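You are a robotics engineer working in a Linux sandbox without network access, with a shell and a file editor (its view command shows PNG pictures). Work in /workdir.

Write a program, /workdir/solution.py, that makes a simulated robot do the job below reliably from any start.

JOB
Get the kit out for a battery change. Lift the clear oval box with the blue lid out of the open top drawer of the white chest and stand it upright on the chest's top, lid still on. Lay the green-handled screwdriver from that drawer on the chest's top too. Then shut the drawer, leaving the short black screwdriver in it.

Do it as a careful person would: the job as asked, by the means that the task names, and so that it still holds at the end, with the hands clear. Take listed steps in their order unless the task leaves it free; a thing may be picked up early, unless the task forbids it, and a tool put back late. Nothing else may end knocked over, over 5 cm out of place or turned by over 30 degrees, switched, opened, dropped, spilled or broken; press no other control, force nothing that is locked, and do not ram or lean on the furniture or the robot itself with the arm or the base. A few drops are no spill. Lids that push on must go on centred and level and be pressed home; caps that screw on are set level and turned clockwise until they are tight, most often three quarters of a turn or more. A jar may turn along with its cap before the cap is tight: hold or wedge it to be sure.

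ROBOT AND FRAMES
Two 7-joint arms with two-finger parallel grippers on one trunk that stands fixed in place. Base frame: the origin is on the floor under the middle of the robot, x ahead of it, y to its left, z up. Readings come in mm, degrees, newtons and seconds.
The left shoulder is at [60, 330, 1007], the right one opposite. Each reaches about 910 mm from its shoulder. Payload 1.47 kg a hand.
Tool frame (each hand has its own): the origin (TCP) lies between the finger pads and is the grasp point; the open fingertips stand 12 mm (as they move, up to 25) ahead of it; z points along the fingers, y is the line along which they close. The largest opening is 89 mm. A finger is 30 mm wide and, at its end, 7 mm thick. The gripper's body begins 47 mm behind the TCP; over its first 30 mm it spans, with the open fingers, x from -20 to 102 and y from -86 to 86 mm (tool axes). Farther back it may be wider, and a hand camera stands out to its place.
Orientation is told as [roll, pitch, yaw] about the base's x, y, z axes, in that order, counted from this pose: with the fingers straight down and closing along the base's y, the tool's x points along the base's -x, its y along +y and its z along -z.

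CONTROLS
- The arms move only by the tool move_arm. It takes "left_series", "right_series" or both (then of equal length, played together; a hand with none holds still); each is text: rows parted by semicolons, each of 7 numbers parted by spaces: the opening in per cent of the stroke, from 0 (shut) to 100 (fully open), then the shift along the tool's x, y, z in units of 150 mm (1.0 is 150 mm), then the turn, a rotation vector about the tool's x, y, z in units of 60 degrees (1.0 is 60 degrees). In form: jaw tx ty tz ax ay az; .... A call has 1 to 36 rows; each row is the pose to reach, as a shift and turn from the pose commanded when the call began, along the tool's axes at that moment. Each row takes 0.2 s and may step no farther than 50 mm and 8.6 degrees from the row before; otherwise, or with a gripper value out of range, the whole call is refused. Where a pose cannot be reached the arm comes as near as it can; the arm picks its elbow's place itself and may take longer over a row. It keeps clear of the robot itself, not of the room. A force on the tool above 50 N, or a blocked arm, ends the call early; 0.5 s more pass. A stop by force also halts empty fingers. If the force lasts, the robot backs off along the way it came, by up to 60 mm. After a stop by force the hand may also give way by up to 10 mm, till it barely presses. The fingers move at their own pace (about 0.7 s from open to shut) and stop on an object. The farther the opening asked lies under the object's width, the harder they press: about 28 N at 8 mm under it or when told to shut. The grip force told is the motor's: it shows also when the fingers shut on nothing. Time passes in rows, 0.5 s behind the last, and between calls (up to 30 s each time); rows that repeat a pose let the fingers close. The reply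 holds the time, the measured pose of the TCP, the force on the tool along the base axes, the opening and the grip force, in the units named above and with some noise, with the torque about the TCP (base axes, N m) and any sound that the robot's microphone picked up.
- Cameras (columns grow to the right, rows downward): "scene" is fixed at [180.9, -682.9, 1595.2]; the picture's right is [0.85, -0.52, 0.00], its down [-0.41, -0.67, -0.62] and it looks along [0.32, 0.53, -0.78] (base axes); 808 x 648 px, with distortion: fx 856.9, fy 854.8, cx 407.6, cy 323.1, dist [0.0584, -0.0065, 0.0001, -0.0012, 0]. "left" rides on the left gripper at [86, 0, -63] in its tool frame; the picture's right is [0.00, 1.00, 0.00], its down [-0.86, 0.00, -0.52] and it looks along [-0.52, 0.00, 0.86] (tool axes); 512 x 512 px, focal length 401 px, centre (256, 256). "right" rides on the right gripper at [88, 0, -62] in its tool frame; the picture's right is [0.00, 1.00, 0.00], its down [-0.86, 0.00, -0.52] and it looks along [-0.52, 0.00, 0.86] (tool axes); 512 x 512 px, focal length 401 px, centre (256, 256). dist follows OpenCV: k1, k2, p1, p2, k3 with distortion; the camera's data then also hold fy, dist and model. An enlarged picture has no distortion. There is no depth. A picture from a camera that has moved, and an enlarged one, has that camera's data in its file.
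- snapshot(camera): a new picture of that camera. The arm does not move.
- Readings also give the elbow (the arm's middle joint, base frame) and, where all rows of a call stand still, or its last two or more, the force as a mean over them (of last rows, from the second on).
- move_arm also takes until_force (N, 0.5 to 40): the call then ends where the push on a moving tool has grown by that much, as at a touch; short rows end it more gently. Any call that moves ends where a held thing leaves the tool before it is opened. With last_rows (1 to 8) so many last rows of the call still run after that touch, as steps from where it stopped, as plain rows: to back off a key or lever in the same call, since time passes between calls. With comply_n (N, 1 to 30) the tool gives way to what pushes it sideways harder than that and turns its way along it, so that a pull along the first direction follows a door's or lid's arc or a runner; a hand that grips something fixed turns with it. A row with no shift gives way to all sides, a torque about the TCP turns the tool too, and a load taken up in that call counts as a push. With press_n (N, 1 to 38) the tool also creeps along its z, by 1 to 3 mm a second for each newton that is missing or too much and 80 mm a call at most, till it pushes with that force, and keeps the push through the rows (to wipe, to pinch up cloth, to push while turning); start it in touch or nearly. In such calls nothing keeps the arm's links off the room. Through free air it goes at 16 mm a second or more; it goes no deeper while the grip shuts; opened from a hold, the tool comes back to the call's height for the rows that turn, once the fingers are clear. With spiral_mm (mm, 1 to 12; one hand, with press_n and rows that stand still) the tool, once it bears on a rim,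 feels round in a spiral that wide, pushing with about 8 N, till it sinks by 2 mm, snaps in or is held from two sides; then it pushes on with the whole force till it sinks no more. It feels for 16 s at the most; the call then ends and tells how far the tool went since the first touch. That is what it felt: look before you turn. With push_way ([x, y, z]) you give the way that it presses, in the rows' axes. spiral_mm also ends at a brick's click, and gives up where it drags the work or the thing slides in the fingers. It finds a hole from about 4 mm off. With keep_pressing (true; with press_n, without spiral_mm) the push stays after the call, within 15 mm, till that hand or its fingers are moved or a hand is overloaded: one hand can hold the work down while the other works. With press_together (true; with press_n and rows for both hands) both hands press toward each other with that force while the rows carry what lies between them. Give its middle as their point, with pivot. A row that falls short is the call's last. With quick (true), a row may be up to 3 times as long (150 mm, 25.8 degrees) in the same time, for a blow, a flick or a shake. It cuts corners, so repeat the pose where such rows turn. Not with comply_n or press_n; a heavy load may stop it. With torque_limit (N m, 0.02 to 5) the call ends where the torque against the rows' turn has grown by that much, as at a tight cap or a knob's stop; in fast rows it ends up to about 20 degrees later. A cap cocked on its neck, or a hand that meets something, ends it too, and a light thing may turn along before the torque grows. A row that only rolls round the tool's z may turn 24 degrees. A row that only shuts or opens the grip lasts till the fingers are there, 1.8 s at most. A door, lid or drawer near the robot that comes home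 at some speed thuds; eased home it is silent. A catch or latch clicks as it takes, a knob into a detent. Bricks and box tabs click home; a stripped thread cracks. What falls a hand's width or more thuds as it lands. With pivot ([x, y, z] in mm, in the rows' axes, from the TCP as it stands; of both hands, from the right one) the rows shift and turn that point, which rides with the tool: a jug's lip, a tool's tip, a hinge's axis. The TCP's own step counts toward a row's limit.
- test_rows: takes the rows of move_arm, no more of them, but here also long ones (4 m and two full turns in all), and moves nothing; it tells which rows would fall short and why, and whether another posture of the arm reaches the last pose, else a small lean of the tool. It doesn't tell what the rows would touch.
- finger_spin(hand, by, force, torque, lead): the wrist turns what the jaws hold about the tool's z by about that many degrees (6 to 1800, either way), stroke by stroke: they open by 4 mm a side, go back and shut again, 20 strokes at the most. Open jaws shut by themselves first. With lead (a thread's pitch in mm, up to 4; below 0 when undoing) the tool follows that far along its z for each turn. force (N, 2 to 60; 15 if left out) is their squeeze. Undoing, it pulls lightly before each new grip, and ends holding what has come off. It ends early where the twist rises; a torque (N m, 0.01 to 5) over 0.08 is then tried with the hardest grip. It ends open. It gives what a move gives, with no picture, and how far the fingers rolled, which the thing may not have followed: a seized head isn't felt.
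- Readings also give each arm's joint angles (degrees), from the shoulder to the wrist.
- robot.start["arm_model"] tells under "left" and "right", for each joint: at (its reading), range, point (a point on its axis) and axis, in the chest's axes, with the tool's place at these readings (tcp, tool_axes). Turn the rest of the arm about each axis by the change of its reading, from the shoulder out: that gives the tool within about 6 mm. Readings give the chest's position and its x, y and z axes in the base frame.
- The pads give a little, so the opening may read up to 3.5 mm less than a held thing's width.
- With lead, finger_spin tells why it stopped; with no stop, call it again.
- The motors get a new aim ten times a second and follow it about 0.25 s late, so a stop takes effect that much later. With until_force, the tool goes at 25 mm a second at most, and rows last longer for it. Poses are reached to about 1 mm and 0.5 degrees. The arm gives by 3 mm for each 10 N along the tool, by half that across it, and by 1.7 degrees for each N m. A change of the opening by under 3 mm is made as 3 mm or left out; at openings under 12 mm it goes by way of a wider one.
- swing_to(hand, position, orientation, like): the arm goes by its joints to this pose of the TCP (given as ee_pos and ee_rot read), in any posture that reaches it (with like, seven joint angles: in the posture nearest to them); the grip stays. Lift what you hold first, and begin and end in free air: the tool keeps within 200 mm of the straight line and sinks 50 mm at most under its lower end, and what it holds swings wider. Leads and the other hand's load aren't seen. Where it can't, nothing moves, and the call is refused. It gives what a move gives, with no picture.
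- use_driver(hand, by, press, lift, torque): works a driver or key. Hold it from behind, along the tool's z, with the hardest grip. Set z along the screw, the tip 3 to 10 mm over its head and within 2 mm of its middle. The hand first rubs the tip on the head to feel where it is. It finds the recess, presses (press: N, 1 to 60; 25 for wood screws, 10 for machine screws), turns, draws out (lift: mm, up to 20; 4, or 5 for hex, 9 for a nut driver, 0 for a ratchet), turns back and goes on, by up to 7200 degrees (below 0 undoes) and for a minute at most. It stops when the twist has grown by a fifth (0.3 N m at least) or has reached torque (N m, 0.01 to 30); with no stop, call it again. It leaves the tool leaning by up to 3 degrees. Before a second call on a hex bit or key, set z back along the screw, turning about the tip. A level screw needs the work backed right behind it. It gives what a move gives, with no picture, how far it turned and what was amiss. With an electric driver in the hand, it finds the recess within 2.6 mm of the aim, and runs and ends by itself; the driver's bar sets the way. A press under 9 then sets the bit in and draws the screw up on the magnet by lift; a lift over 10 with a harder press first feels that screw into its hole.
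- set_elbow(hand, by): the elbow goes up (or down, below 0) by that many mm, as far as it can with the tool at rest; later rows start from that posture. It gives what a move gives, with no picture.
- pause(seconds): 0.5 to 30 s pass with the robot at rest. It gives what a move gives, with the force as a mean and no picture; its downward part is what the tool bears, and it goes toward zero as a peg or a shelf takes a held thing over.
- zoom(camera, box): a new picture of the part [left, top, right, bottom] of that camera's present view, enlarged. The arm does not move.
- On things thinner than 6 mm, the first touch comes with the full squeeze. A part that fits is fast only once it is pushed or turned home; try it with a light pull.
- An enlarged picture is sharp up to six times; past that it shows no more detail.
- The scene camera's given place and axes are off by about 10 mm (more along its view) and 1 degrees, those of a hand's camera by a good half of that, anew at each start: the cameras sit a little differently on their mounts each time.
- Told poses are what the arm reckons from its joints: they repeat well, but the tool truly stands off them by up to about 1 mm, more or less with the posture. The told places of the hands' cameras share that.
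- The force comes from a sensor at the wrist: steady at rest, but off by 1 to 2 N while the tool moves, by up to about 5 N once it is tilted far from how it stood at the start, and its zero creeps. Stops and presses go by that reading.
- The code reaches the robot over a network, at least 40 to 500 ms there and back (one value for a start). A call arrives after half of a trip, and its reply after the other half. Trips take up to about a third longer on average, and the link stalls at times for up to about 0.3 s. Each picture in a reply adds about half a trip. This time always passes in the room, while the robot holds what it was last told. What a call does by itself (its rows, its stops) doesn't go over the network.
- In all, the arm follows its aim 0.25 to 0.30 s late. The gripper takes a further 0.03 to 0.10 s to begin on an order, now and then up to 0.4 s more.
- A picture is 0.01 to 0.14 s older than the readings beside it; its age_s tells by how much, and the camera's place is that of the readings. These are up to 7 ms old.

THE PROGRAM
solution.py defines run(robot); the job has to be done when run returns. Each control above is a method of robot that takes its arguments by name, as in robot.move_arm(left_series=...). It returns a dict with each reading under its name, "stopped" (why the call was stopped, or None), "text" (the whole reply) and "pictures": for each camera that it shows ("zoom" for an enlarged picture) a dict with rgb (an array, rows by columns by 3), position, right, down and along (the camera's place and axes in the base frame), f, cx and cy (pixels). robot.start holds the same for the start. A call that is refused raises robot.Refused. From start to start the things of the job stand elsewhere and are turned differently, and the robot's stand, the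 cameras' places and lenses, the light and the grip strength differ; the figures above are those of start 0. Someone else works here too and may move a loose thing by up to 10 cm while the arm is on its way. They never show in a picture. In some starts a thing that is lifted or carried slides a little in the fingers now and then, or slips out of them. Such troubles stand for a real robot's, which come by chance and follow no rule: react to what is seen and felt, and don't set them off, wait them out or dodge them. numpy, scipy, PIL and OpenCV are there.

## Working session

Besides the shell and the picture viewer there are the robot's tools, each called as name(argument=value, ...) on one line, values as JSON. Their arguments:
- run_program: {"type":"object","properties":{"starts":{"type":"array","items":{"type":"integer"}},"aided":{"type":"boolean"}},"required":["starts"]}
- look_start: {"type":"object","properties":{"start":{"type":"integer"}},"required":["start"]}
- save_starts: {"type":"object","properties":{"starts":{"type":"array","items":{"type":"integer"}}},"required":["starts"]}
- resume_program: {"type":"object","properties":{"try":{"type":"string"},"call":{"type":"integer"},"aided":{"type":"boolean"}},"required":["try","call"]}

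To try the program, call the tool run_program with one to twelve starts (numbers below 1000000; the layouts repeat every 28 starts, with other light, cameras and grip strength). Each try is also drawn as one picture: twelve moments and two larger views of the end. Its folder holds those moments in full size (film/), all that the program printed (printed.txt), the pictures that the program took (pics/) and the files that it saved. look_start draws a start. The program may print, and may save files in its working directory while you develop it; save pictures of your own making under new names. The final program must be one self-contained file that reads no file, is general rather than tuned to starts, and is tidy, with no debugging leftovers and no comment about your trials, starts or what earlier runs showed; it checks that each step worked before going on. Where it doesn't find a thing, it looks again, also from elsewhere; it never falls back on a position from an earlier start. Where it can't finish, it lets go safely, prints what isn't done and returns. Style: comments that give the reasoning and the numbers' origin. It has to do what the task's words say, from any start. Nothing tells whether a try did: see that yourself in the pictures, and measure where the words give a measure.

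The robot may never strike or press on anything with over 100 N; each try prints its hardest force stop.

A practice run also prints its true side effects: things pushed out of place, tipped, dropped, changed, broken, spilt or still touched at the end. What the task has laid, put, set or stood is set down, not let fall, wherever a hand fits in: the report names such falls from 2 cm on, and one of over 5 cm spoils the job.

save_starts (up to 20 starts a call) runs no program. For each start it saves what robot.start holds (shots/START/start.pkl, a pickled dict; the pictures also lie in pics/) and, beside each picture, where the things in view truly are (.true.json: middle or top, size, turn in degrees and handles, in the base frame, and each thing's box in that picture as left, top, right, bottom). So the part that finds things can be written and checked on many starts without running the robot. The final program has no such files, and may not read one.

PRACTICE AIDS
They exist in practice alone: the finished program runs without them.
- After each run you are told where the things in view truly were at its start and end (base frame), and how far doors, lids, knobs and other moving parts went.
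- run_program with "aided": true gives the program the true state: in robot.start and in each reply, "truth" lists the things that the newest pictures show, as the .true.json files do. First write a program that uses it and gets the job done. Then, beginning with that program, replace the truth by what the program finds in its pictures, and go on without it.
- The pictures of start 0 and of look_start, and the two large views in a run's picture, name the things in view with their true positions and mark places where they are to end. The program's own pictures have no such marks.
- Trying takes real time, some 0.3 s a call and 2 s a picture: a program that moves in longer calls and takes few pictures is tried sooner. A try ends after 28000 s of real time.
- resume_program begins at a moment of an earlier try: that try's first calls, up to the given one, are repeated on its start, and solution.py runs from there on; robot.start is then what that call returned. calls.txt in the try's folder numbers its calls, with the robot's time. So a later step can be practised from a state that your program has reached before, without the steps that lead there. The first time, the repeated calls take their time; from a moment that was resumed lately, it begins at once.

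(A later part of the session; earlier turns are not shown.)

```bash
cd /workdir && ls && wc -l src/*.py && cat build.sh && cat src/1_base.py src/2_*.py
```

```text
__pycache__
build.sh
dev
pics
runs
shots
solution.py
src
src_bak1
start0
tools.py
  196 src/1_base.py
  324 src/2_see.py
  183 src/3_arm.py
   70 src/4_things.py
  231 src/5_plan.py
  269 src/6_job.py
 1273 total
#!/bin/sh
# build.sh [extra files]: joins the sources (and any development add-ons) into solution.py
cd /workdir; cat src/[1-6]_*.py "$@" > solution.py; python3 -m py_compile solution.py
"""Get the battery kit out of the chest's top drawer, then shut the drawer.

1. Both hand cameras survey the chest. Fitting its edges gives its place and,
   with it, how each camera sits on its mount.
2. The box is wider than the jaws open, so it is pinched by the raised rim of
   its lid, halfway along a long side, and stood on the chest's top.
3. The green screwdriver is taken by its handle and laid beside the box.
4. Shut fingers push the drawer home by its front.

Every move is first played through on a model of the arms and the furniture.
Each thing is looked at again just before it is gripped and after it is let
go, and a step that has not worked is begun again from a fresh look.

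Lengths are in mm, angles in degrees and forces in newtons.
"""
import copy
import functools
import itertools
from collections import namedtuple

import cv2
import numpy as np
from scipy.optimize import least_squares
from scipy.spatial.transform import Rotation

# The chest, as measured in pictures and by touch, in its own frame: the origin
# is on the floor under the middle of its top and x points out of its front.
BOARD = 18                      # thickness of every board
TOP_X, TOP_Y, TOP_Z = 185, 240, 603     # the top's half sizes and its height
FRONT_Y, FRONT_Z = 238, (401, 583)      # drawer front; shut, it is flush with the top
TRAY_X, TRAY_Y = (-180, 149), 185       # the inside of the shut drawer
TRAY_Z = (425, 532)                     # its floor and the top of its walls
STROKE = 300                    # how far the drawer comes out
WALL_GAP = 8                    # the room's walls run behind it and along its -y side

# The things, measured likewise.
BOX_HEIGHT = 102                # with the lid
LID_RADIUS, LID_STRAIGHT = 51.5, 41.5   # half round ends, this far from its middle
LID_THICK = 11
RIM_WIDTH, RIM_HEIGHT = 7.5, 6
HANDLE_HALF, HANDLE_RADIUS = 39, 9
NECK_AT, TIP_AT = 20, 131       # from the middle of the green handle

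JAW_STROKE = 89
X, Y, UP = np.eye(3)
FINGERS_DOWN = np.diag([-1.0, 1.0, -1.0])


class Setback(Exception):
    """A step has not worked; it may be tried again after a fresh look."""


# ---------------------------------------------------------------- geometry

def turn(vector):
    """The matrix of a rotation vector given in degrees."""
    return cv2.Rodrigues(np.radians(np.asarray(vector, float)))[0]


def turn_vector(matrix):
    return Rotation.from_matrix(matrix).as_rotvec(degrees=True)


def heading_of(vector):
    return np.degrees(np.arctan2(vector[1], vector[0]))


def wrap(angle, period=360):
    return (angle + period / 2) % period - period / 2


def length(vectors):
    return np.linalg.norm(vectors, axis=-1)


def unit(vectors):
    return vectors / length(vectors)[..., None]


class Pose:
    """A place p and axes R (its columns) in the base frame."""

    def __init__(self, p, R):
        self.p, self.R = np.asarray(p, float), R

    def __matmul__(self, other):
        return Pose(self.world(other.p), self.R @ other.R)

    def inverse(self):
        return Pose(-self.p @ self.R, self.R.T)

    def world(self, points):
        return self.p + np.asarray(points, float) @ self.R.T

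    def local(self, points):
        return (points - self.p) @ self.R

    def shifted(self, by):
        return Pose(self.p + by, self.R)

    def at_height(self, z):
        return self.shifted(UP * (z - self.p[2]))


def line(start, end, step, degrees=6.0):
    """Evenly spaced poses after start, up to and including end."""
    shift, spin = end.p - start.p, turn_vector(end.R @ start.R.T)
    count = int(max(length(shift) / step, length(spin) / degrees)) + 1
    return [Pose(start.p + share * shift, turn(share * spin) @ start.R)
            for share in np.arange(1, count + 1) / count]


def polyline(corners, step, degrees=6.0):
    return [pose for a, b in zip(corners, corners[1:]) for pose in line(a, b, step, degrees)]


def outside_oval(points):
    """How far points, in the lid's frame, lie outside its outline."""
    along = np.maximum(np.abs(points[..., 0]) - LID_STRAIGHT, 0)
    return np.hypot(along, points[..., 1]) - LID_RADIUS


def outside_blocks(points, blocks):
    """Signed distance from each point to the nearest block (x, y, z ranges)."""
    beyond = np.maximum(blocks[:, :, 0] - points[:, None], points[:, None] - blocks[:, :, 1])
    return (length(np.maximum(beyond, 0)) + np.minimum(beyond.max(axis=2), 0)).min(axis=1)


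class Chest:
    """Where the chest stands, and how far out its top drawer is."""

    def __init__(self, x, y, heading, out):
        self.numbers = np.array([x, y, heading, out], float)
        self.frame = Pose((x, y, 0), turn(UP * heading))
        self.out = out

    def with_drawer(self, out):
        return Chest(*self.numbers[:3], out)

    def drawer_middle(self):
        """The middle of the part of the drawer that is open to the sky."""
        return self.frame.world([(TOP_X + TRAY_X[1] + self.out) / 2, 0, np.mean(TRAY_Z)])

    def boards(self):
        back, front = np.add(TRAY_X, self.out)
        face, side = TOP_X + self.out, TRAY_Y + BOARD
        body = (-TOP_X, TOP_X - BOARD)
        return np.array([
            [(-TOP_X, TOP_X), (-TOP_Y, TOP_Y), (TOP_Z - BOARD, TOP_Z)],
            [body, (TOP_Y - BOARD, TOP_Y), (0, TOP_Z)],
            [body, (-TOP_Y, BOARD - TOP_Y), (0, TOP_Z)],
            [(face - BOARD, face), (-FRONT_Y, FRONT_Y), FRONT_Z],
            [(back, face), (TRAY_Y, side), TRAY_Z],
            [(back, face), (-side, -TRAY_Y), TRAY_Z],
            [(front, face), (-side, side), TRAY_Z],
            [(back - BOARD, back), (-side, side), TRAY_Z],
            [(back, face), (-side, side), (TRAY_Z[0] - BOARD, TRAY_Z[0])]], float)

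    def fittings(self):
        """The drawer's bow handle, and its lock with the pin behind it."""
        face = TOP_X + self.out
        return np.array([[(face, face + 40), (-60, 60), (482, 502)],
                         [(face - 65, face + 8), (-205, -175), (545, 577)]], float)

    def from_walls(self, points):
        local = self.frame.local(points)
        return np.minimum(local[:, 0] + TOP_X, local[:, 1] + TOP_Y) + WALL_GAP

    def edges(self):
        """Points along the edges that show in pictures, and their directions."""
        front, face = TRAY_X[1] + self.out, TOP_X + self.out
        across = [(TOP_X, TOP_Y, TOP_Z), (TOP_X, TOP_Y, TOP_Z - BOARD),
                  (face, FRONT_Y, FRONT_Z[0]), (face, FRONT_Y, FRONT_Z[1]),
                  (face - BOARD, FRONT_Y, FRONT_Z[1]), (front, TRAY_Y, TRAY_Z[1])]
        ends = [[(x, -y, z), (x, y, z)] for x, y, z in across]
        for side in (-1, 1):
            ends.append([(x, side * TOP_Y, TOP_Z) for x in (-TOP_X, TOP_X)])
            ends.append([(face, side * FRONT_Y, z) for z in FRONT_Z])
            for y in (TRAY_Y, TRAY_Y + BOARD):
                ends.append([(x, side * y, TRAY_Z[1]) for x in (front - 260, front)])
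        ends = np.array(ends, float)
        shares = np.linspace(0.05, 0.95, 16)[:, None]
        runs = ends[:, 1] - ends[:, 0]
        points = ends[:, :1] + shares * runs[:, None]
        return points.reshape(-1, 3), np.repeat(unit(runs), len(shares), axis=0)

    def in_sight(self, points, eye):
        """Which points no board hides from the eye."""
        points = self.frame.local(points)[:, None]
        way = self.frame.local(eye) - points + 1e-9
        boards = self.boards() + [0.5, -0.5]        # a board must not hide its own edges
        a, b = (boards[:, :, 0] - points) / way, (boards[:, :, 1] - points) / way
        enter, leave = np.minimum(a, b).max(axis=2), np.maximum(a, b).min(axis=2)
        return ~((enter < leave) & (leave > 0) & (enter < 1)).any(axis=1)


# ------------------------------------------------------------------ seeing

class View:
    """A hand camera's picture, with the poses of that camera and of the tool."""

    def __init__(self, hand, picture, tool):
        self.hand, self.rgb, self.tool = hand, picture["rgb"], tool
        axes = np.column_stack([picture[key] for key in ("right", "down", "along")])
        self.camera = self.told_camera = Pose(picture["position"], axes)
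        self.f, self.centre = picture["f"], np.array([picture["cx"], picture["cy"]])

    def corrected(self, mount_error):
        """The same, with the camera shifted and turned along and about its own axes."""
        view = copy.copy(self)
        view.camera = self.told_camera @ Pose(mount_error[:3], turn(mount_error[3:]))
        return view

    def project(self, points):
        local = self.camera.local(points)
        return self.centre + self.f * local[..., :2] / np.maximum(local[..., 2:], 1)

    def rays(self, pixels):
        flat = (pixels - self.centre) / self.f
        return np.concatenate([flat, np.ones_like(flat[..., :1])], axis=-1) @ self.camera.R.T

    def on_level(self, pixels, z):
        rays = self.rays(pixels)
        return self.camera.p + rays * (z - self.camera.p[2]) / np.minimum(rays[..., 2:], -0.01)

    def shows(self, pixels):
        """In the picture, and off its lower corners, where the open fingers stand."""
        share = pixels / self.rgb.shape[1::-1]
        fingers = (share[..., 1] > 0.6) & (np.abs(share[..., 0] - 0.5) > 0.24)
        return (np.abs(share - 0.5) < 0.48).all(axis=-1) & ~fingers

    def contrast(self):
        """Log colours: a step in them is the same in bright and in dim light."""
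        return cv2.GaussianBlur(np.log(self.rgb.astype(np.float32) + 15), (0, 0), 0.8)

    def tint(self, channel):
        """The share by which one colour channel exceeds both others."""
        smooth = cv2.GaussianBlur(self.rgb.astype(np.float32), (0, 0), 1.0)
        others = np.delete(smooth, channel, axis=2).max(axis=2)
        return (smooth[..., channel] - others) / (smooth[..., channel] + 15)


def sample(image, pixels):
    table = pixels.reshape(len(pixels), -1, 2).astype(np.float32)
    values = cv2.remap(image, table, None, cv2.INTER_LINEAR, borderMode=cv2.BORDER_REPLICATE)
    return values.reshape(pixels.shape[:-1] + image.shape[2:])


def grid(xs, ys, z=0.0):
    """Points with x along the first index and y along the second."""
    return np.stack(np.broadcast_arrays(xs[:, None], ys[None, :], z), axis=-1)


def blobs(mask, least):
    """Outlines of the mask's patches of at least that many pixels, largest first."""
    mask = cv2.morphologyEx(mask.astype(np.uint8), cv2.MORPH_OPEN, np.ones((3, 3), np.uint8))
    mask = cv2.morphologyEx(mask, cv2.MORPH_CLOSE, np.ones((5, 5), np.uint8))
    outlines = cv2.findContours(mask, cv2.RETR_EXTERNAL, cv2.CHAIN_APPROX_NONE)[0]
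    outlines = sorted(outlines, key=cv2.contourArea, reverse=True)
    return [outline[:, 0] for outline in outlines if cv2.contourArea(outline) >= least]


def level_slopes(view, points):
    """The picture's colour steps along both axes of a level grid of points."""
    pixels = view.project(points)
    flat = cv2.GaussianBlur(sample(view.contrast(), pixels), (0, 0), 1.0)
    return [slope * view.shows(pixels)[..., None] for slope in np.gradient(flat, axis=(0, 1))]


def search_chest(views):
    """The chest's rough place, sought all over the arms' reach."""
    cell = 5.0
    span = np.arange(-750, 750, cell)
    middle = np.array([550.0, 0, 0])

    # A level edge keeps its direction on any level plane, so the strongest
    # directions there give the heading but for quarter turns.
    votes = np.zeros(90)
    for view in views:
        dx, dy = level_slopes(view, middle + grid(span, span, TOP_Z))
        angles = np.round(np.degrees(np.arctan2(dy, dx))).astype(int) % 90
        votes += np.bincount(angles.ravel(), np.minimum(dx ** 2 + dy ** 2, 0.01).ravel(), 90)
    votes = sum(np.roll(votes, k) * (3 - abs(k)) for k in range(-2, 3))
    peaks = [a for a in np.argsort(-votes) if votes[a] >= max(votes[a - 1], votes[(a + 1) % 90])]

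    points, directions = Chest(0, 0, 0, STROKE).edges()
    best_score, best = -np.inf, None
    for heading in np.add.outer(peaks[:2], [0, 90, 180, 270]).ravel():
        frame = Pose(middle, turn(UP * heading))
        score = np.zeros((len(span), len(span)), np.float32)
        for view, z in itertools.product(views, (TOP_Z, FRONT_Z[1], TRAY_Z[1])):
            steps = [length(s) for s in level_slopes(view, frame.world(grid(span, span, z)))]
            for axis in (0, 1):
                # Capped, so that the floor's black lines count no more than a pale edge.
                evidence = np.clip(steps[1 - axis] - 2 * steps[axis], 0, 0.04)
                for point in points[(points[:, 2] == z) & (directions[:, axis] == 1)]:
                    score += np.roll(evidence, -np.round(point[:2] / cell).astype(int), (0, 1))
        if score.max() > best_score:
            i, j = np.unravel_index(score.argmax(), score.shape)
            best_score = score.max()
            best = Chest(*frame.world([span[i], span[j], 0])[:2], heading, STROKE)
    return best


class EdgeProbe:
    """A picture's colour steps across the chest's edges, up to 36 pixels to either side."""

    def __init__(self, view, chest):
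        points, directions = chest.edges()
        places = chest.frame.world(points)
        pixels = view.project(places)
        along = unit(view.project(chest.frame.world(points + directions)) - pixels + 1e-9)
        normals = along[:, ::-1] * [1, -1]
        offsets = np.arange(-37.5, 37.6, 0.5)
        patches = (pixels[:, None, None] + offsets[:, None, None] * normals[:, None, None]
                   + np.arange(-7, 8)[:, None] * along[:, None, None])
        profiles = sample(view.contrast(), patches).mean(axis=2)
        steps = length(profiles[:, 4:] - profiles[:, :-4])
        self.which = np.flatnonzero(view.shows(pixels) & chest.in_sight(places, view.camera.p))
        # Only a step's peak counts, and only as far as it stands out of the grain.
        grain = np.median(steps[self.which]) if len(self.which) else 0
        steps = np.maximum(steps - 2.5 * grain, 0)
        peaks = steps[:, 1:-1] >= np.maximum(steps[:, 2:], steps[:, :-2])
        self.pixels, self.normals = pixels[self.which], normals[self.which]
        self.offsets, self.steps = offsets[3:-3], (steps[:, 1:-1] * peaks)[self.which]

    def predict(self, view, places):
        """The offsets at which the edge points would show if they stood at these places."""
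        return ((view.project(places[self.which]) - self.pixels) * self.normals).sum(axis=1)

    def match(self, expected, within):
        """Which edge points have a step near the offset expected, and the steps' offsets."""
        steps = self.steps * (np.abs(self.offsets - np.reshape(expected, (-1, 1))) <= within)
        return steps.max(axis=1) > 0, self.offsets[steps.argmax(axis=1)]

    def align(self, view, chest):
        """The offsets for the small shift and turn that brings the most edges onto steps.

        All are tried, as a board's two edges are easily taken for each other.
        """
        places = chest.frame.world(chest.edges()[0])
        spin = np.cross(UP, places - chest.drawer_middle()) * np.radians(1)
        slopes = np.array([self.predict(view, places + move) for move in (X, Y, UP, spin)])
        aside = np.arange(-26, 27, 2)
        trials = np.array(list(itertools.product(
            aside, aside, np.arange(-15, 16, 5), np.arange(-2.1, 2.2, 0.7))))
        bell = np.exp(-np.subtract.outer(self.offsets, self.offsets) ** 2 / 8)
        evidence = (np.minimum(self.steps, 0.25)[:, None] * bell).max(axis=2)
        score = np.zeros(len(trials))
        for slope, row in zip(slopes.T, evidence):
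            score += np.interp(trials @ slope, self.offsets, row, 0, 0)
        return trials[score.argmax()] @ slopes


def edge_agreement(views, chest):
    """The share of the chest's edge points that show where they should."""
    found = np.concatenate([EdgeProbe(view, chest).match(0, 1.5)[0] for view in views])
    return found.sum() / max(len(found), 50)


def see_fingertips(views):
    """The open fingertips' far inner corners: their places in a hand's first view, and their pixels."""
    # The black fingers stay dark in all of a hand's pictures, while what is behind them changes.
    brightest = np.max([view.contrast().max(axis=2) for view in views], axis=0)
    view, span = views[0], np.arange(-70, 71.0)
    shifts = grid(span, span)[..., :2]
    places, pixels = [], []
    for side in (-1, 1):
        corner = np.array([-16, side * 45, 12])
        edges = [corner + way * far for way in (X, -UP) for far in range(4, 25, 2)]
        inward = np.array([-2 * side, 0])
        score = sum(sample(brightest, pixel + shifts + inward) - sample(brightest, pixel + shifts - inward)
                    for pixel in view.project(view.tool.world(edges)))
        places.append(view.tool.world(corner))
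        pixels.append(view.project(places[-1]) + shifts.reshape(-1, 2)[score.argmax()])
    return np.array(places), np.array(pixels)


def fit_chest(views, chest):
    """Refine the chest's place together with the errors of both cameras' mounts.

    The chest far off and the fingertips close by tell a mount's turn from its shift.
    """
    spread = np.tile([6, 6, 9, 0.6, 0.6, 0.6], 2)       # as the robot's data give them
    hands = [[view for view in views if view.hand == hand] for hand in ("left", "right")]
    tips = [(views.index(own[0]), *see_fingertips(own)) for own in hands if len(own) > 1]

    def unpack(numbers):
        errors = {"left": numbers[4:10], "right": numbers[10:]}
        return Chest(*numbers[:4]), errors, [view.corrected(errors[view.hand]) for view in views]

    def misfit(numbers, probes, matches, wide):
        trial, _, corrected = unpack(numbers)
        places = trial.frame.world(trial.edges()[0])
        gaps = np.concatenate([(probe.predict(view, places) - offsets)[found] for
                               view, probe, (found, offsets) in zip(corrected, probes, matches)])
        # Wide gaps are false matches, and weigh no more for being wider.
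        return np.concatenate([wide * np.tanh(gaps / wide), numbers[4:] / spread,
                               (numbers[:4] - chest.numbers) / 20,
                               *(2 * (corrected[i].project(at) - pixels).ravel() for i, at, pixels in tips)])

    numbers = np.concatenate([chest.numbers, np.zeros(12)])
    told = unpack(numbers)[2]
    probes = [EdgeProbe(view, chest) for view in told]
    aligned = [probe.align(view, chest) for view, probe in zip(told, probes)]
    matches = [probe.match(offsets, 3) for probe, offsets in zip(probes, aligned)]
    for wide in (20, 3, 2):
        numbers = least_squares(misfit, numbers, args=(probes, matches, wide), x_scale="jac").x
        fitted, errors, corrected = unpack(numbers)
        probes = [EdgeProbe(view, fitted) for view in corrected]
        matches = [probe.match(0, 3) for probe in probes]
    return fitted, errors, edge_agreement(corrected, fitted)


def supports(chest, point, level):
    """Whether the chest's top, or the drawer's floor, lies under the point."""
    x, y, _ = chest.frame.local(point)
    if level == TOP_Z:
        return abs(x) < TOP_X and abs(y) < TOP_Y
    return TRAY_X[0] < x - chest.out < TRAY_X[1] and abs(y) < TRAY_Y


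def fit_lid(view, pixels, guess):
    """Fit the upright box to pixels on its lid's outline; gives its pose and their gaps."""
    rays = view.rays(pixels)
    depths = BOX_HEIGHT - np.array([1.0, LID_THICK])[:, None, None]     # its top edge is rounded

    def pose_of(numbers):
        return Pose(guess.p + numbers[:3], turn(UP * numbers[3]) @ guess.R)

    def gaps(numbers):
        pose = pose_of(numbers)
        eye, ways = pose.local(view.camera.p), rays @ pose.R
        return outside_oval(eye + ways * (depths - eye[2]) / ways[:, 2:]).min(axis=0)

    def misfit(numbers, scale):
        # Blue can end inside the outline, where something hides the lid, but not outside it.
        gap = gaps(numbers) / scale
        return np.append(np.where(gap > 0, gap, np.tanh(gap)), numbers[2] / 2)

    numbers = np.zeros(4)
    for scale in (8.0, 1.5):
        numbers = least_squares(misfit, numbers, args=(scale,), max_nfev=30).x
    return pose_of(numbers), gaps(numbers)


def see_box(view, chest):
    """The pose of the middle of the standing box's foot (x along it), or None."""
    # The lid's tint is 0.55 and more, that of the drawer's lilac lining under 0.25.
    outlines = blobs(view.tint(2) > 0.42, 300)
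    if not outlines:
        return None
    pixels = np.concatenate(outlines)[::3].astype(float)
    rim = pixels[((pixels > 3) & (pixels < np.array(view.rgb.shape[1::-1]) - 4)).all(axis=1)]
    if len(rim) < 30:
        return None
    best_count, best = 0, None
    for level in (TRAY_Z[0], TOP_Z):
        if view.camera.p[2] < level + BOX_HEIGHT + 50:
            continue
        flat = view.on_level(pixels, level + BOX_HEIGHT)[:, :2].astype(np.float32)
        middle, _, angle = cv2.minAreaRect(flat)
        for heading in angle + np.arange(0, 180, 45):
            pose, gaps = fit_lid(view, rim, Pose((*middle, level), turn(UP * heading)))
            fits = np.abs(gaps) < 1.5
            # What fits must reach round the lid far enough to fix its place and turn.
            seen = pose.local(view.on_level(rim[fits], pose.p[2] + BOX_HEIGHT))
            sectors = len(set(heading_of(seen.T) // 20))
            if (fits.sum() > best_count and sectors >= 8 and (gaps > 3).mean() < 0.02
                    and -8 < pose.p[2] - level < 22 and supports(chest, pose.p, level)):
                best_count, best = fits.sum(), pose
    return best


def shaft_evidence(view, pose):
    """How much speaks for the shaft lying on the +x side of a handle at that pose."""
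    strip = grid(np.arange(HANDLE_HALF + 6, TIP_AT - 20, 2.0), np.arange(-8, 8.1, 1.0))
    pixels = view.project(pose.world(strip))
    grey = sample(view.contrast(), pixels).mean(axis=2)
    left, right = grey[:, 4:-4] - grey[:, :-8], grey[:, 4:-4] - grey[:, 8:]
    ridge = np.sqrt(np.maximum(left * right, 0)).max(axis=1) * view.shows(pixels[:, 8])
    # The handle's neck, 5 mm slimmer than its barrel, tells it too.
    waist = grid(NECK_AT + np.arange(-3, 3.1), np.arange(-13, 13, 0.5))
    width = (sample(view.tint(1), view.project(pose.world(waist))) > 0.2).sum(axis=1).mean() / 2
    return np.median(ridge) / 0.05 - width / 2


def see_driver(view, chest):
    """The pose of the middle of the green handle (x toward the tip), or None."""
    # The handle's tint is about 0.35, but shade and glare pale parts of it to
    # 0.1, as much as a green cast gives the white boards. So it is outlined at
    # several tints, and the outline that comes nearest to its size is taken.
    tint = view.tint(1)
    best_misfit, best = 1, None
    for outline in (found for least in (0.2, 0.14, 0.08) for found in blobs(tint > least, 120)):
        patch = cv2.fillPoly(np.zeros(tint.shape, np.uint8), [outline], 1) > 0
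        if np.percentile(tint[patch], 75) < 0.17:
            continue
        for level in (TRAY_Z[0], TOP_Z):
            if view.camera.p[2] < level + 50:
                continue
            points = view.on_level(np.argwhere(patch)[:, ::-1], level + HANDLE_RADIUS)
            axis = np.linalg.eigh(np.cov(points[:, :2].T))[1][:, 1]
            rough = Pose(points.mean(axis=0), turn(UP * heading_of(axis)))
            low, high = np.percentile(rough.local(points), [0.3, 99.7], axis=0)
            middle = rough.world((low + high) / 2)
            # Only on the level where it lies does the whole handle come out at its
            # true size. Seen at a slant, its end faces and its flank add to that.
            eye = rough.local(view.camera.p)
            expected = np.array([2 * HANDLE_HALF + 10 * abs(eye[0] / eye[2]),
                                 2 * HANDLE_RADIUS * np.hypot(1, eye[1] / eye[2])])
            misfit = length(((high - low)[:2] - expected) / (10, 6))
            if (misfit < best_misfit and supports(chest, middle, level)
                    and chest.in_sight(middle[None], view.camera.p)[0]):
                best_misfit, best = misfit, Pose(middle, rough.R)
    if not best:
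        return None
    return max((best, Pose(best.p, turn(UP * 180) @ best.R)), key=lambda pose: shaft_evidence(view, pose))
```

```bash
cd /workdir && cat src/3_*.py src/4_*.py
```

```text
# -------------------------------------------------------------------- arms

def tip_reach(opening):
    """How far the fingertips stand ahead of the TCP: each finger swings on a 55 mm link."""
    return np.sqrt(55 ** 2 - (opening / 2 - 9) ** 2) - 30


def frame_points(sections):
    """Points on a body given by its rectangular sections (z, x from, x to, y from, y to)."""
    points = []
    for near, far in zip(sections, sections[1:]):
        for z, x0, x1, y0, y1 in np.linspace(near, far, int(abs(far[0] - near[0]) / 12) + 2):
            points += [(x, y, z) for x in (x0, x1) for y in np.linspace(y0, y1, 2 + int((y1 - y0) / 30))]
    return np.unique(points, axis=0)


@functools.cache
def hand_points(opening):
    """The hand's outline in tool axes, as measured in the other hand's pictures."""
    pad, tip = opening / 2, tip_reach(opening)
    openings = (0, 29, 53, 89)
    knuckle_y = np.interp(opening, openings, (52, 65, 75, 86))
    knuckle_z = np.interp(opening, openings, (-39, -45, -52, -68))
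    finger = frame_points([(tip, -16, 16, pad, pad + 7), (tip - 12, -16, 16, pad, pad + 14),
                           (tip - 40, -16, 16, pad, pad + 19),
                           (knuckle_z, -8, 8, knuckle_y - 10, knuckle_y),
                           (knuckle_z - 20, -8, 8, 42, 55)])
    body = frame_points([(-46, -22, 22, -52, 52), (-140, -30, 30, -46, 46)])
    back = frame_points([(-80, -58, -30, -17, 17), (-120, -58, -30, -17, 17)])
    camera = frame_points([(-63, 92, 100, -14, 14), (-82, 72, 110, -14, 14),
                           (-100, 60, 86, -14, 14)])
    return np.vstack([finger, finger * [1, -1, 1], body, back, camera])


class Arm:
    """One arm: a model of it, its latest readings and its moves."""

    def __init__(self, robot, name, readings):
        self.robot, self.name, self.readings = robot, name, readings
        self.side = 1 if name == "left" else -1
        self.opening = JAW_STROKE
        self.mount_error = np.zeros(6)
        model = robot.start["arm_model"][name]
        trunk = Pose(robot.start["chest position"], np.transpose(robot.start["chest axes"]))
        self.zero, self.limits = np.array(model["at"]), np.array(model["range"])
        self.points = trunk.world(model["point"])
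        self.axes = unit(np.array(model["axis"]) @ trunk.R.T)
        self.tool = trunk @ Pose(model["tcp"], np.transpose(model["tool_axes"]))
        self.shoulder = self.points[0]
        self.camera = self.pose.inverse() @ View(name, robot.start["pictures"][name], self.pose).camera

    @property
    def pose(self):
        angles = Rotation.from_euler("xyz", self.readings[self.name + "_ee_rot"], degrees=True)
        return Pose(self.readings[self.name + "_ee_pos"], angles.as_matrix() @ FINGERS_DOWN)

    @property
    def joints(self):
        return np.array(self.readings[self.name + "_joint angles"])

    @property
    def width(self):
        return self.readings[self.name + "_gripper_width"]

    @property
    def holds(self):
        return self.opening == 0 and self.width > 2

    def forward(self, joints):
        """The tool's pose, and each joint's point and axis."""
        link, points, axes = Pose(np.zeros(3), np.eye(3)), [], []
        for point, axis, angle in zip(self.points, self.axes, joints - self.zero):
            points.append(link.world(point))
            axes.append(link.R @ axis)
            R = link.R @ turn(axis * angle)
            link = Pose(points[-1] - R @ point, R)
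        return link @ self.tool, np.array(points), np.array(axes)

    def solve(self, pose, joints):
        """The joints that reach the pose with the least motion, as the arm picks them, or None."""
        lever = 300         # so many mm weigh as much as a radian
        for _ in range(25):
            tool, points, axes = self.forward(joints)
            error = np.append((pose.p - tool.p) / lever, cv2.Rodrigues(pose.R @ tool.R.T)[0])
            if length(error) < 0.002:
                return joints
            jacobian = np.vstack([np.cross(axes, tool.p - points).T / lever, axes.T])
            change = jacobian.T @ np.linalg.solve(jacobian @ jacobian.T + 0.001 * np.eye(6), error)
            joints = joints + np.degrees(change) * min(1, 0.4 / np.abs(change).max())
        return None

    def at_ease(self, joints):
        """Off the joints' ends, where the arm throws its elbow about, and not quite stretched."""
        return (joints is not None and joints[3] > 36       # the elbow is straight at 23
                and (np.abs(joints[:, None] - self.limits) > 7).all()
                and (self.limits[:, 0] < joints).all() and (joints < self.limits[:, 1]).all())

    def slack(self, pose):
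        """How much farther the arm could reach: a quick test before solving.

        The wrist is 247 behind the TCP and 76 to one side; from there to
        the shoulder the arm spans 649, and 643 while it is at ease.
        """
        x, y, z = pose.local(self.shoulder).T
        return 643 - np.hypot(np.hypot(x, y) - 76, z + 247)

    def posture(self, pose):
        """Joints for the pose with the elbow up, or None."""
        joints = np.array([0, 15, 0, 120, 0, 45, 0.0])
        joints[0] = heading_of(pose.world(-247 * UP) - self.shoulder) * self.axes[0, 2]
        tool, _, axes = self.forward(joints)
        joints[6] = turn_vector(pose.R @ tool.R.T) @ axes[6]
        joints = self.solve(pose, joints)
        if joints is not None:
            joints[6] = wrap(joints[6])
        return joints if self.at_ease(joints) else None

    def link_balls(self, joints):
        """Middles and radii of balls that cover the arm from the elbow to the hand."""
        tool, points, _ = self.forward(joints)
        wrist = tool.world(np.outer([-150, -200, -250], UP))
        return (np.vstack([np.linspace(points[3], points[4], 5), wrist]),
                np.array([95, 95, 90, 85, 85, 56, 52, 52]))

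    def call(self, control, **arguments):
        """Run a control and keep its readings; gives why it stopped early, or None."""
        try:
            reply = control(**arguments)
        except self.robot.Refused as refusal:
            raise Setback(f"the {self.name} arm refused a move: {refusal}") from None
        self.readings.update(reply)
        return reply["stopped"]

    def move(self, poses, **options):
        """Go through the poses, 0.2 s for each; gives why the move stopped early, or None."""
        for first in range(0, len(poses), 36):
            origin = self.pose.inverse()
            steps = [origin @ pose for pose in poses[first:first + 36]]
            rows = [[100 * self.opening / JAW_STROKE, *(step.p / 150), *(turn_vector(step.R) / 60)]
                    for step in steps]
            series = "; ".join(" ".join(f"{number:.5f}" for number in row) for row in rows)
            stopped = self.call(self.robot.move_arm, **{self.name + "_series": series}, **options)
            if stopped:
                return stopped
        return None

    def go(self, *corners, step=20, degrees=6.0, **options):
        """Go through the corners in straight lines, and make sure of arriving."""
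        stopped = self.move(polyline([self.pose, *corners], step, degrees), **options)
        if stopped or length(self.pose.p - corners[-1].p) > 8:
            raise Setback(f"the {self.name} hand didn't arrive: {stopped or 'it fell short'}")

    def creep(self, *corners):
        """Go slowly between the boards, ready to stop at a touch."""
        self.go(*corners, step=5, until_force=8)

    def touch(self, way, force, step=1.0):
        """Feel along the way; gives whether something was met.

        A stop comes 0.3 s late: at 1 mm a row, that adds 5 N at most along the tool.
        """
        start = self.pose
        return bool(self.move(line(start, start.shifted(way), step), until_force=force))

    def lower(self, z, force, step=1.5):
        return self.touch(UP * (z - self.pose.p[2]), force, step)

    def set_jaws(self, opening):
        self.opening = opening
        self.move([self.pose] * 3)

    def swing(self, pose, joints):
        angles = Rotation.from_matrix(pose.R @ FINGERS_DOWN).as_euler("xyz", degrees=True)
        stopped = self.call(self.robot.swing_to, hand=self.name, position=pose.p.tolist(),
                            orientation=angles.tolist(), like=joints.tolist())
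        if stopped:
            raise Setback(f"the {self.name} arm's swing was stopped: {stopped}")

    def look(self):
        picture = self.robot.snapshot(camera=self.name)["pictures"][self.name]
        return View(self.name, picture, self.pose).corrected(self.mount_error)


# -------------------------------------------------------------- the things

# The hand's pose in a thing's frame as it takes it and as it sets it down.
# The lower the cost, the better the hold.
Grip = namedtuple("Grip", "cost taking setting")


class Box:
    name = "the oval box"
    see = staticmethod(see_box)
    rest = 0                # height of its frame over what it rests on
    period = 180            # it looks the same after half a turn
    opening = 32            # leaves 12 mm on each side of the rim
    held = (3.5, 11)        # jaw widths that mean that the rim is held
    best_place = (50, -70)  # on the top, in the chest's frame
    margins = (20, 70)      # from the top's edges: the least, and plenty
    outline = np.array([(end * LID_STRAIGHT + end * LID_RADIUS * np.cos(a), LID_RADIUS * np.sin(a), z)
                        for end in (-1, 1) for a in np.linspace(-np.pi / 2, np.pi / 2, 9)
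                        for z in (0, BOX_HEIGHT)])

    @staticmethod
    def distance(points):
        return np.maximum(outside_oval(points), np.abs(points[..., 2] - BOX_HEIGHT / 2) - BOX_HEIGHT / 2)

    @staticmethod
    def grips():
        """One fingertip stands on the sunken lid; the other comes from outside the rim."""
        tip = Pose(-UP * tip_reach(Box.opening), np.eye(3))
        for along, side, half in itertools.product((0, -12, 12, -24, 24), (-1, 1), (0, 180)):
            pinch = (along, side * (LID_RADIUS - RIM_WIDTH / 2), BOX_HEIGHT - RIM_HEIGHT)
            upright = turn(UP * half) @ FINGERS_DOWN
            # The box hangs about 4 degrees askew; leaning the hand as much levels it.
            leaning = turn(-X * side * 4) @ upright
            yield Grip(3 * abs(along), Pose(pinch, upright) @ tip, Pose(pinch, leaning) @ tip)


class Driver:
    name = "the green screwdriver"
    see = staticmethod(see_driver)
    rest = HANDLE_RADIUS
    period = 360
    opening = 30            # leaves 6 mm on each side; wider, the knuckles meet the drawer's walls
    held = (11, 22)
    best_place = (40, 120)
    margins = (30, 90)
    outline = np.array([(x, y, -HANDLE_RADIUS) for x in np.linspace(-HANDLE_HALF, TIP_AT, 8)
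                        for y in (-HANDLE_RADIUS, HANDLE_RADIUS)])

    @staticmethod
    def distance(points):
        nearest = np.clip(points[..., :1], -HANDLE_HALF, TIP_AT) * X
        return length(points - nearest) - HANDLE_RADIUS

    @staticmethod
    def grips():
        """Across the handle, best by the neck, where it balances; leaning if a board is near."""
        def hand(along, half, lean, roll):
            R = turn(X * roll) @ turn(Y * lean) @ turn(UP * half) @ FINGERS_DOWN
            corner = -X * np.sign(R[2, 0]) * min(abs(lean) / 3, 12)     # the part that reaches down
            pose = Pose(X * along, R) @ Pose(-corner - UP * tip_reach(Driver.opening), np.eye(3))
            sink = pose.world(hand_points(Driver.opening))[:, 2].min() + HANDLE_RADIUS
            way = turn(X * roll) @ UP
            return pose.shifted(-way * sink / way[2])                   # till a fingertip touches

        for along, half, lean, roll in itertools.product(
                (10, -5, 26, -22), (0, 180), (0, -12, 12, -24, 24, -36, 36), (0, -5, 5, -10, 10, -15, 15)):
            yield Grip(abs(along - 10) + abs(lean) + 0.5 * roll ** 2,
                       hand(along, half, lean, roll), hand(along, half, lean, 0))
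```

```bash
cd /workdir && cat src/5_*.py
```

```text
# ---------------------------------------------------------------- planning

TRAVEL_Z = 800      # a swing may sink by 50 and still clear the box on the chest's top
NEAR = 28           # the last look is taken from this far short of the grip
LIFT = 28           # clears a screwdriver below, and the overhang of the top above
HEADROOM = 32       # things are carried low over the top, so that one that slips doesn't fall far

# way: the hand's poses from free air to NEAR short of its work. entry and joints: the
# arm's joints in free air and at the work. room: the hand's least clearance.
Approach = namedtuple("Approach", "arm opening way entry joints room")
# way: the hand's poses from just off the drawer's floor to over the setting on the top.
Transfer = namedtuple("Transfer", "cost grip approach way setting")


def park_pose(arm):
    """Near its shoulder, out of the other arm's way, the camera toward the work."""
    return Pose((320, arm.side * 270, 900), turn(UP * -55 * arm.side) @ FINGERS_DOWN)


def edge_on(point, toward, lean, spin, leading=-UP):
    """The shut hand, leaning toward a side, with its fingertips' leading edge on a point."""
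    R = turn(UP * heading_of(toward)) @ turn(Y * lean) @ turn(UP * spin) @ FINGERS_DOWN
    edges = (np.array([16 * X, -16 * X, 7 * Y, -7 * Y]) + tip_reach(0) * UP) @ R.T
    return Pose(point - edges[np.argmax(edges @ leading)], R)


class Planner:
    """What is known of the room, and the moves that it allows."""

    def __init__(self, arms):
        self.arms = arms
        self.chest = None
        self.things = {}        # where each was last seen
        self.parked = {arm: arm.link_balls(arm.posture(park_pose(arm))) for arm in arms}

    def clearance(self, points, ignore=None):
        """The points' least distance from the chest, the walls and the things."""
        chest = self.chest
        blocks = np.vstack([chest.boards(), chest.fittings()])
        return min(outside_blocks(chest.frame.local(points), blocks).min(),
                   chest.from_walls(points).min() - 10,
                   *(kind.distance(pose.local(points)).min() - 5
                     for kind, pose in self.things.items() if kind is not ignore))

    def hand_clearance(self, poses, opening, ignore=None):
        points = hand_points(opening)
        return min(self.clearance(pose.world(points), ignore) for pose in poses)

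    def links_clear(self, arm, joints):
        middles, radii = arm.link_balls(joints)
        others, other_radii = next(balls for a, balls in self.parked.items() if a is not arm)
        chest = self.chest
        return ((chest.from_walls(middles) > radii + 15).all()
                and (outside_blocks(chest.frame.local(middles), chest.boards()) > radii).all()
                and (length(middles[:, None] - others) > radii[:, None] + other_radii).all())

    def follow(self, arm, joints, corners):
        """The joints after straight moves through the corners, or None if the arm can't."""
        for pose in polyline(corners, 40, 12):
            joints = arm.solve(pose, joints)
            if not (arm.at_ease(joints) and self.links_clear(arm, joints)):
                return None
        return joints

    def swing_clear(self, arm, start, end):
        between = np.linspace(start, end, 2 + int(np.abs(end - start).max() / 10))[1:]
        return (all(self.links_clear(arm, joints) for joints in between)
                and self.hand_clearance([arm.forward(j)[0] for j in between], JAW_STROKE) > 10)

    def entry(self, arm, pose):
        """Joints for a pose in free air that the arm can swing to from its park, or None."""
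        joints = arm.posture(pose) if arm.slack(pose) > 0 else None
        if joints is not None and self.swing_clear(arm, arm.posture(park_pose(arm)), joints):
            return joints
        return None

    def viewpoints(self, arm, target):
        """Poses from which the hand's camera looks down at the target, from opposite sides in turn."""
        outward = heading_of(target - arm.shoulder)
        tilt = np.degrees(np.arccos(arm.camera.R[2, 2]))
        for aside, slant in ((90, 14), (-90, 14), (35, 25), (-35, 25), (150, 5), (60, 35), (-60, 35)):
            R = turn(UP * (outward - arm.side * aside)) @ FINGERS_DOWN @ turn(Y * (tilt - slant))
            along = R @ arm.camera.R[:, 2]
            pose = Pose(target - R @ arm.camera.p, R)
            pose = pose.shifted(along * min(-430, (TRAVEL_Z - pose.p[2]) / along[2]))
            joints = self.entry(arm, pose)
            if joints is not None:
                yield pose, joints

    def edge_margin(self, kind, pose):
        """How far the whole thing lies inside the edges of the chest's top."""
        local = self.chest.frame.local(pose.world(kind.outline))
        return ([TOP_X, TOP_Y] - np.abs(local[:, :2])).min()

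    def into_the_open(self, kind, pose):
        """The shift that takes a thing in the drawer out from under the top and off the walls."""
        if pose.p[2] > TRAY_Z[1]:
            return np.zeros(3)
        chest = self.chest
        local = chest.frame.local(pose.world(kind.outline))[:, :2]
        least = np.array([TOP_X, -TRAY_Y]) - local.min(axis=0)
        most = np.array([TRAY_X[1] + chest.out, TRAY_Y]) - local.max(axis=0)
        room = np.minimum((most - least) / 2, kind.margins[1])
        return chest.frame.R[:, :2] @ np.clip(0, least + room, most - room)

    def places(self, kind, pose):
        """Free places on the top: for each turn of the thing, its poses there and their costs."""
        frame = self.chest.frame
        spots = grid(np.arange(-147, TOP_X, 10), np.arange(-200, 201, 20), TOP_Z + kind.rest)
        spots = spots.reshape(-1, 3)
        for angle in range(0, 360, 15):
            R = turn(UP * angle)
            outlines = spots[:, None] + kind.outline @ R.T
            margin = ([TOP_X, TOP_Y] - np.abs(outlines[..., :2])).min(axis=(1, 2))
            gap = np.full(len(spots), np.inf)
            for other, at in self.things.items():
                if other is not kind:
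                    gap = np.minimum(gap, other.distance(at.local(frame.world(outlines))).min(axis=1))
            spin = wrap(heading_of(frame.R @ R[:, 0]) - heading_of(pose.R[:, 0]))
            # Each keeps to its own end of the top, so that the arms reach a place for both.
            cost = (np.maximum(kind.margins[1] - margin, 0) + np.maximum(60 - gap, 0) + abs(spin) / 6
                    + length(spots[:, :2] - kind.best_place) / 6)
            free = (margin >= kind.margins[0]) & (gap > 35)
            if abs(spin) < 165 and free.any():
                yield spin, frame @ Pose(spots[free], R), cost[free]

    def settings(self, arm, joints, grip, places):
        """The hand's poses at the places that seem within reach from there, best first."""
        hand, _, axes = arm.forward(joints)
        found = []
        for spin, poses, costs in places:
            hands = poses @ grip.setting
            slack = arm.slack(hands)
            sweep = heading_of((hands.p - arm.shoulder).T) - heading_of(hand.p - arm.shoulder)
            roll = joints[6] + np.sign(axes[6, 2]) * (spin - sweep)
            found += [(costs[i] + max(20 - slack[i], 0), spin, Pose(hands.p[i], hands.R))
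                      for i in np.flatnonzero((slack > 0) & (np.abs(roll) < 175))]
        offered = []
        for cost, spin, setting in sorted(found, key=lambda entry: entry[0]):
            # What is close to a pose that didn't do won't do either.
            if all(length(setting.p - p) + abs(spin - s) > 40 for s, p in offered):
                offered.append((spin, setting.p))
                yield cost, setting

    def approach(self, arm, kind, opening, working, aside):
        """The way from free air to a working pose, coming down that far aside of it, or None."""
        near = working.shifted(-NEAR * working.R[:, 2])
        way = [near.shifted(aside).at_height(TRAVEL_Z), near.shifted(aside + 10 * UP), near]
        # The fingertips are meant to touch down, so the hand is tested short of that.
        if arm.slack(working) < 0 or self.hand_clearance([working.shifted(5 * UP)], opening, kind) < 4:
            return None
        room = self.hand_clearance(polyline([*way, working.shifted(15 * UP)], 12), opening, kind)
        entry = self.entry(arm, way[0]) if room >= 4 else None
        joints = None if entry is None else self.follow(arm, entry, [*way, working])
        return None if joints is None else Approach(arm, opening, way, entry, joints, room)

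    def plan_with(self, arm, kind, pose, grip, places):
        """The best transfer with that arm and grip, or None."""
        taking, aside = pose @ grip.taking, self.into_the_open(kind, pose)
        approach = self.approach(arm, kind, kind.opening, taking, aside)
        if not approach:
            return None
        lift = [taking.shifted(LIFT * UP), taking.shifted(LIFT * UP + aside)]
        clear = lift[-1].at_height(TOP_Z + kind.rest + HEADROOM + grip.taking.p[2])
        room = min(approach.room, self.hand_clearance(polyline([*lift, clear], 12), kind.opening, kind))
        joints = self.follow(arm, approach.joints, [taking, *lift, clear]) if room >= 4 else None
        if joints is None:
            return None
        best, hold_cost = None, grip.cost + 4 * max(14 - room, 0)
        for place_cost, setting in itertools.islice(self.settings(arm, joints, grip, places), 12):
            # Where the box bars the low way, the screwdriver goes over it.
            for rise in (0, BOX_HEIGHT - 10):
                cost = hold_cost + place_cost + rise / 2
                if best and best.cost <= cost:
                    continue
                raised, over = clear.shifted(rise * UP), setting.shifted((HEADROOM + rise) * UP)
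                path = [raised, over, setting.shifted(15 * UP), setting.at_height(TRAVEL_Z)]
                load = [hand @ grip.setting.inverse() for hand in line(raised, over, 15)]
                if (self.clearance(np.vstack([at.world(kind.outline) for at in load]), kind) > 8
                        and self.hand_clearance(polyline(path, 15), kind.opening, kind) > 8
                        and self.follow(arm, joints, [clear, *path]) is not None):
                    best = Transfer(cost, grip, approach, [*lift, raised, over], setting)
        return best

    def plan_transfer(self, kind, pose, grips):
        """The best way to bring the thing onto the top, or None."""
        places, best = list(self.places(kind, pose)), None
        for grip in sorted(grips, key=lambda grip: grip.cost):
            # A worse hold is worth no more than half of what it might gain otherwise.
            if best and grip.cost > (best.cost + best.grip.cost) / 2:
                break
            for arm in self.arms:
                plan = self.plan_with(arm, kind, pose, grip, places)
                if plan and (not best or plan.cost < best.cost):
                    best = plan
        return best

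    def plan_rake(self, pose):
        """An approach, the pose that hooks the screwdriver's handle and the pull; or None."""
        across = pose.R[:, 1] * np.sign((self.chest.drawer_middle() - pose.p) @ pose.R[:, 1])
        aside, pull = self.into_the_open(Driver, pose), 45 * across
        for beyond, lean, along, quarter, arm in itertools.product(
                (14, 7, 0, -5), (15, 28, 40), (0, -25, 30), (0, 90, 180, 270), self.arms):
            # The fingertips' edge goes behind the handle or, for want of room, onto it.
            height = np.sqrt(max(HANDLE_RADIUS ** 2 - beyond ** 2, 0))
            hook = edge_on(pose.world((along, 0, height)) - beyond * across, across, lean, quarter)
            approach = self.approach(arm, Driver, 0, hook, aside)
            path = [hook, hook.shifted(pull), hook.shifted(pull + LIFT * UP), approach.way[1]]
            if (approach and self.hand_clearance(polyline(path, 12), 0, Driver) > 4
                    and self.follow(arm, approach.joints, path) is not None):
                return approach, hook, pull
        return None

    def plan_push(self):
        """An approach to the drawer's front, and the hand's pose when that is home; or None."""
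        chest = self.chest
        outward = chest.frame.R[:, 0]
        afterwards = copy.copy(self)
        afterwards.chest = chest.with_drawer(0)
        for y, lean, half, arm in itertools.product((0, 100, -100), (20, 30), (180, 0), self.arms):
            # The fingertips meet the front between its handle and its upper edge.
            home = edge_on(chest.frame.world((TOP_X, y, FRONT_Z[1] - 40)), outward, lean, half, -outward)
            before, away = home.shifted(outward * (chest.out + 15)), home.shifted(outward * 60)
            approach = self.approach(arm, None, 0, before, np.zeros(3))
            path = [before, home.shifted(-12 * outward), away, away.at_height(TRAVEL_Z)]
            if (approach and afterwards.hand_clearance([home.shifted(10 * outward)], 0) > 8
                    and self.follow(arm, approach.joints, path) is not None):
                return approach, home
        return None
```

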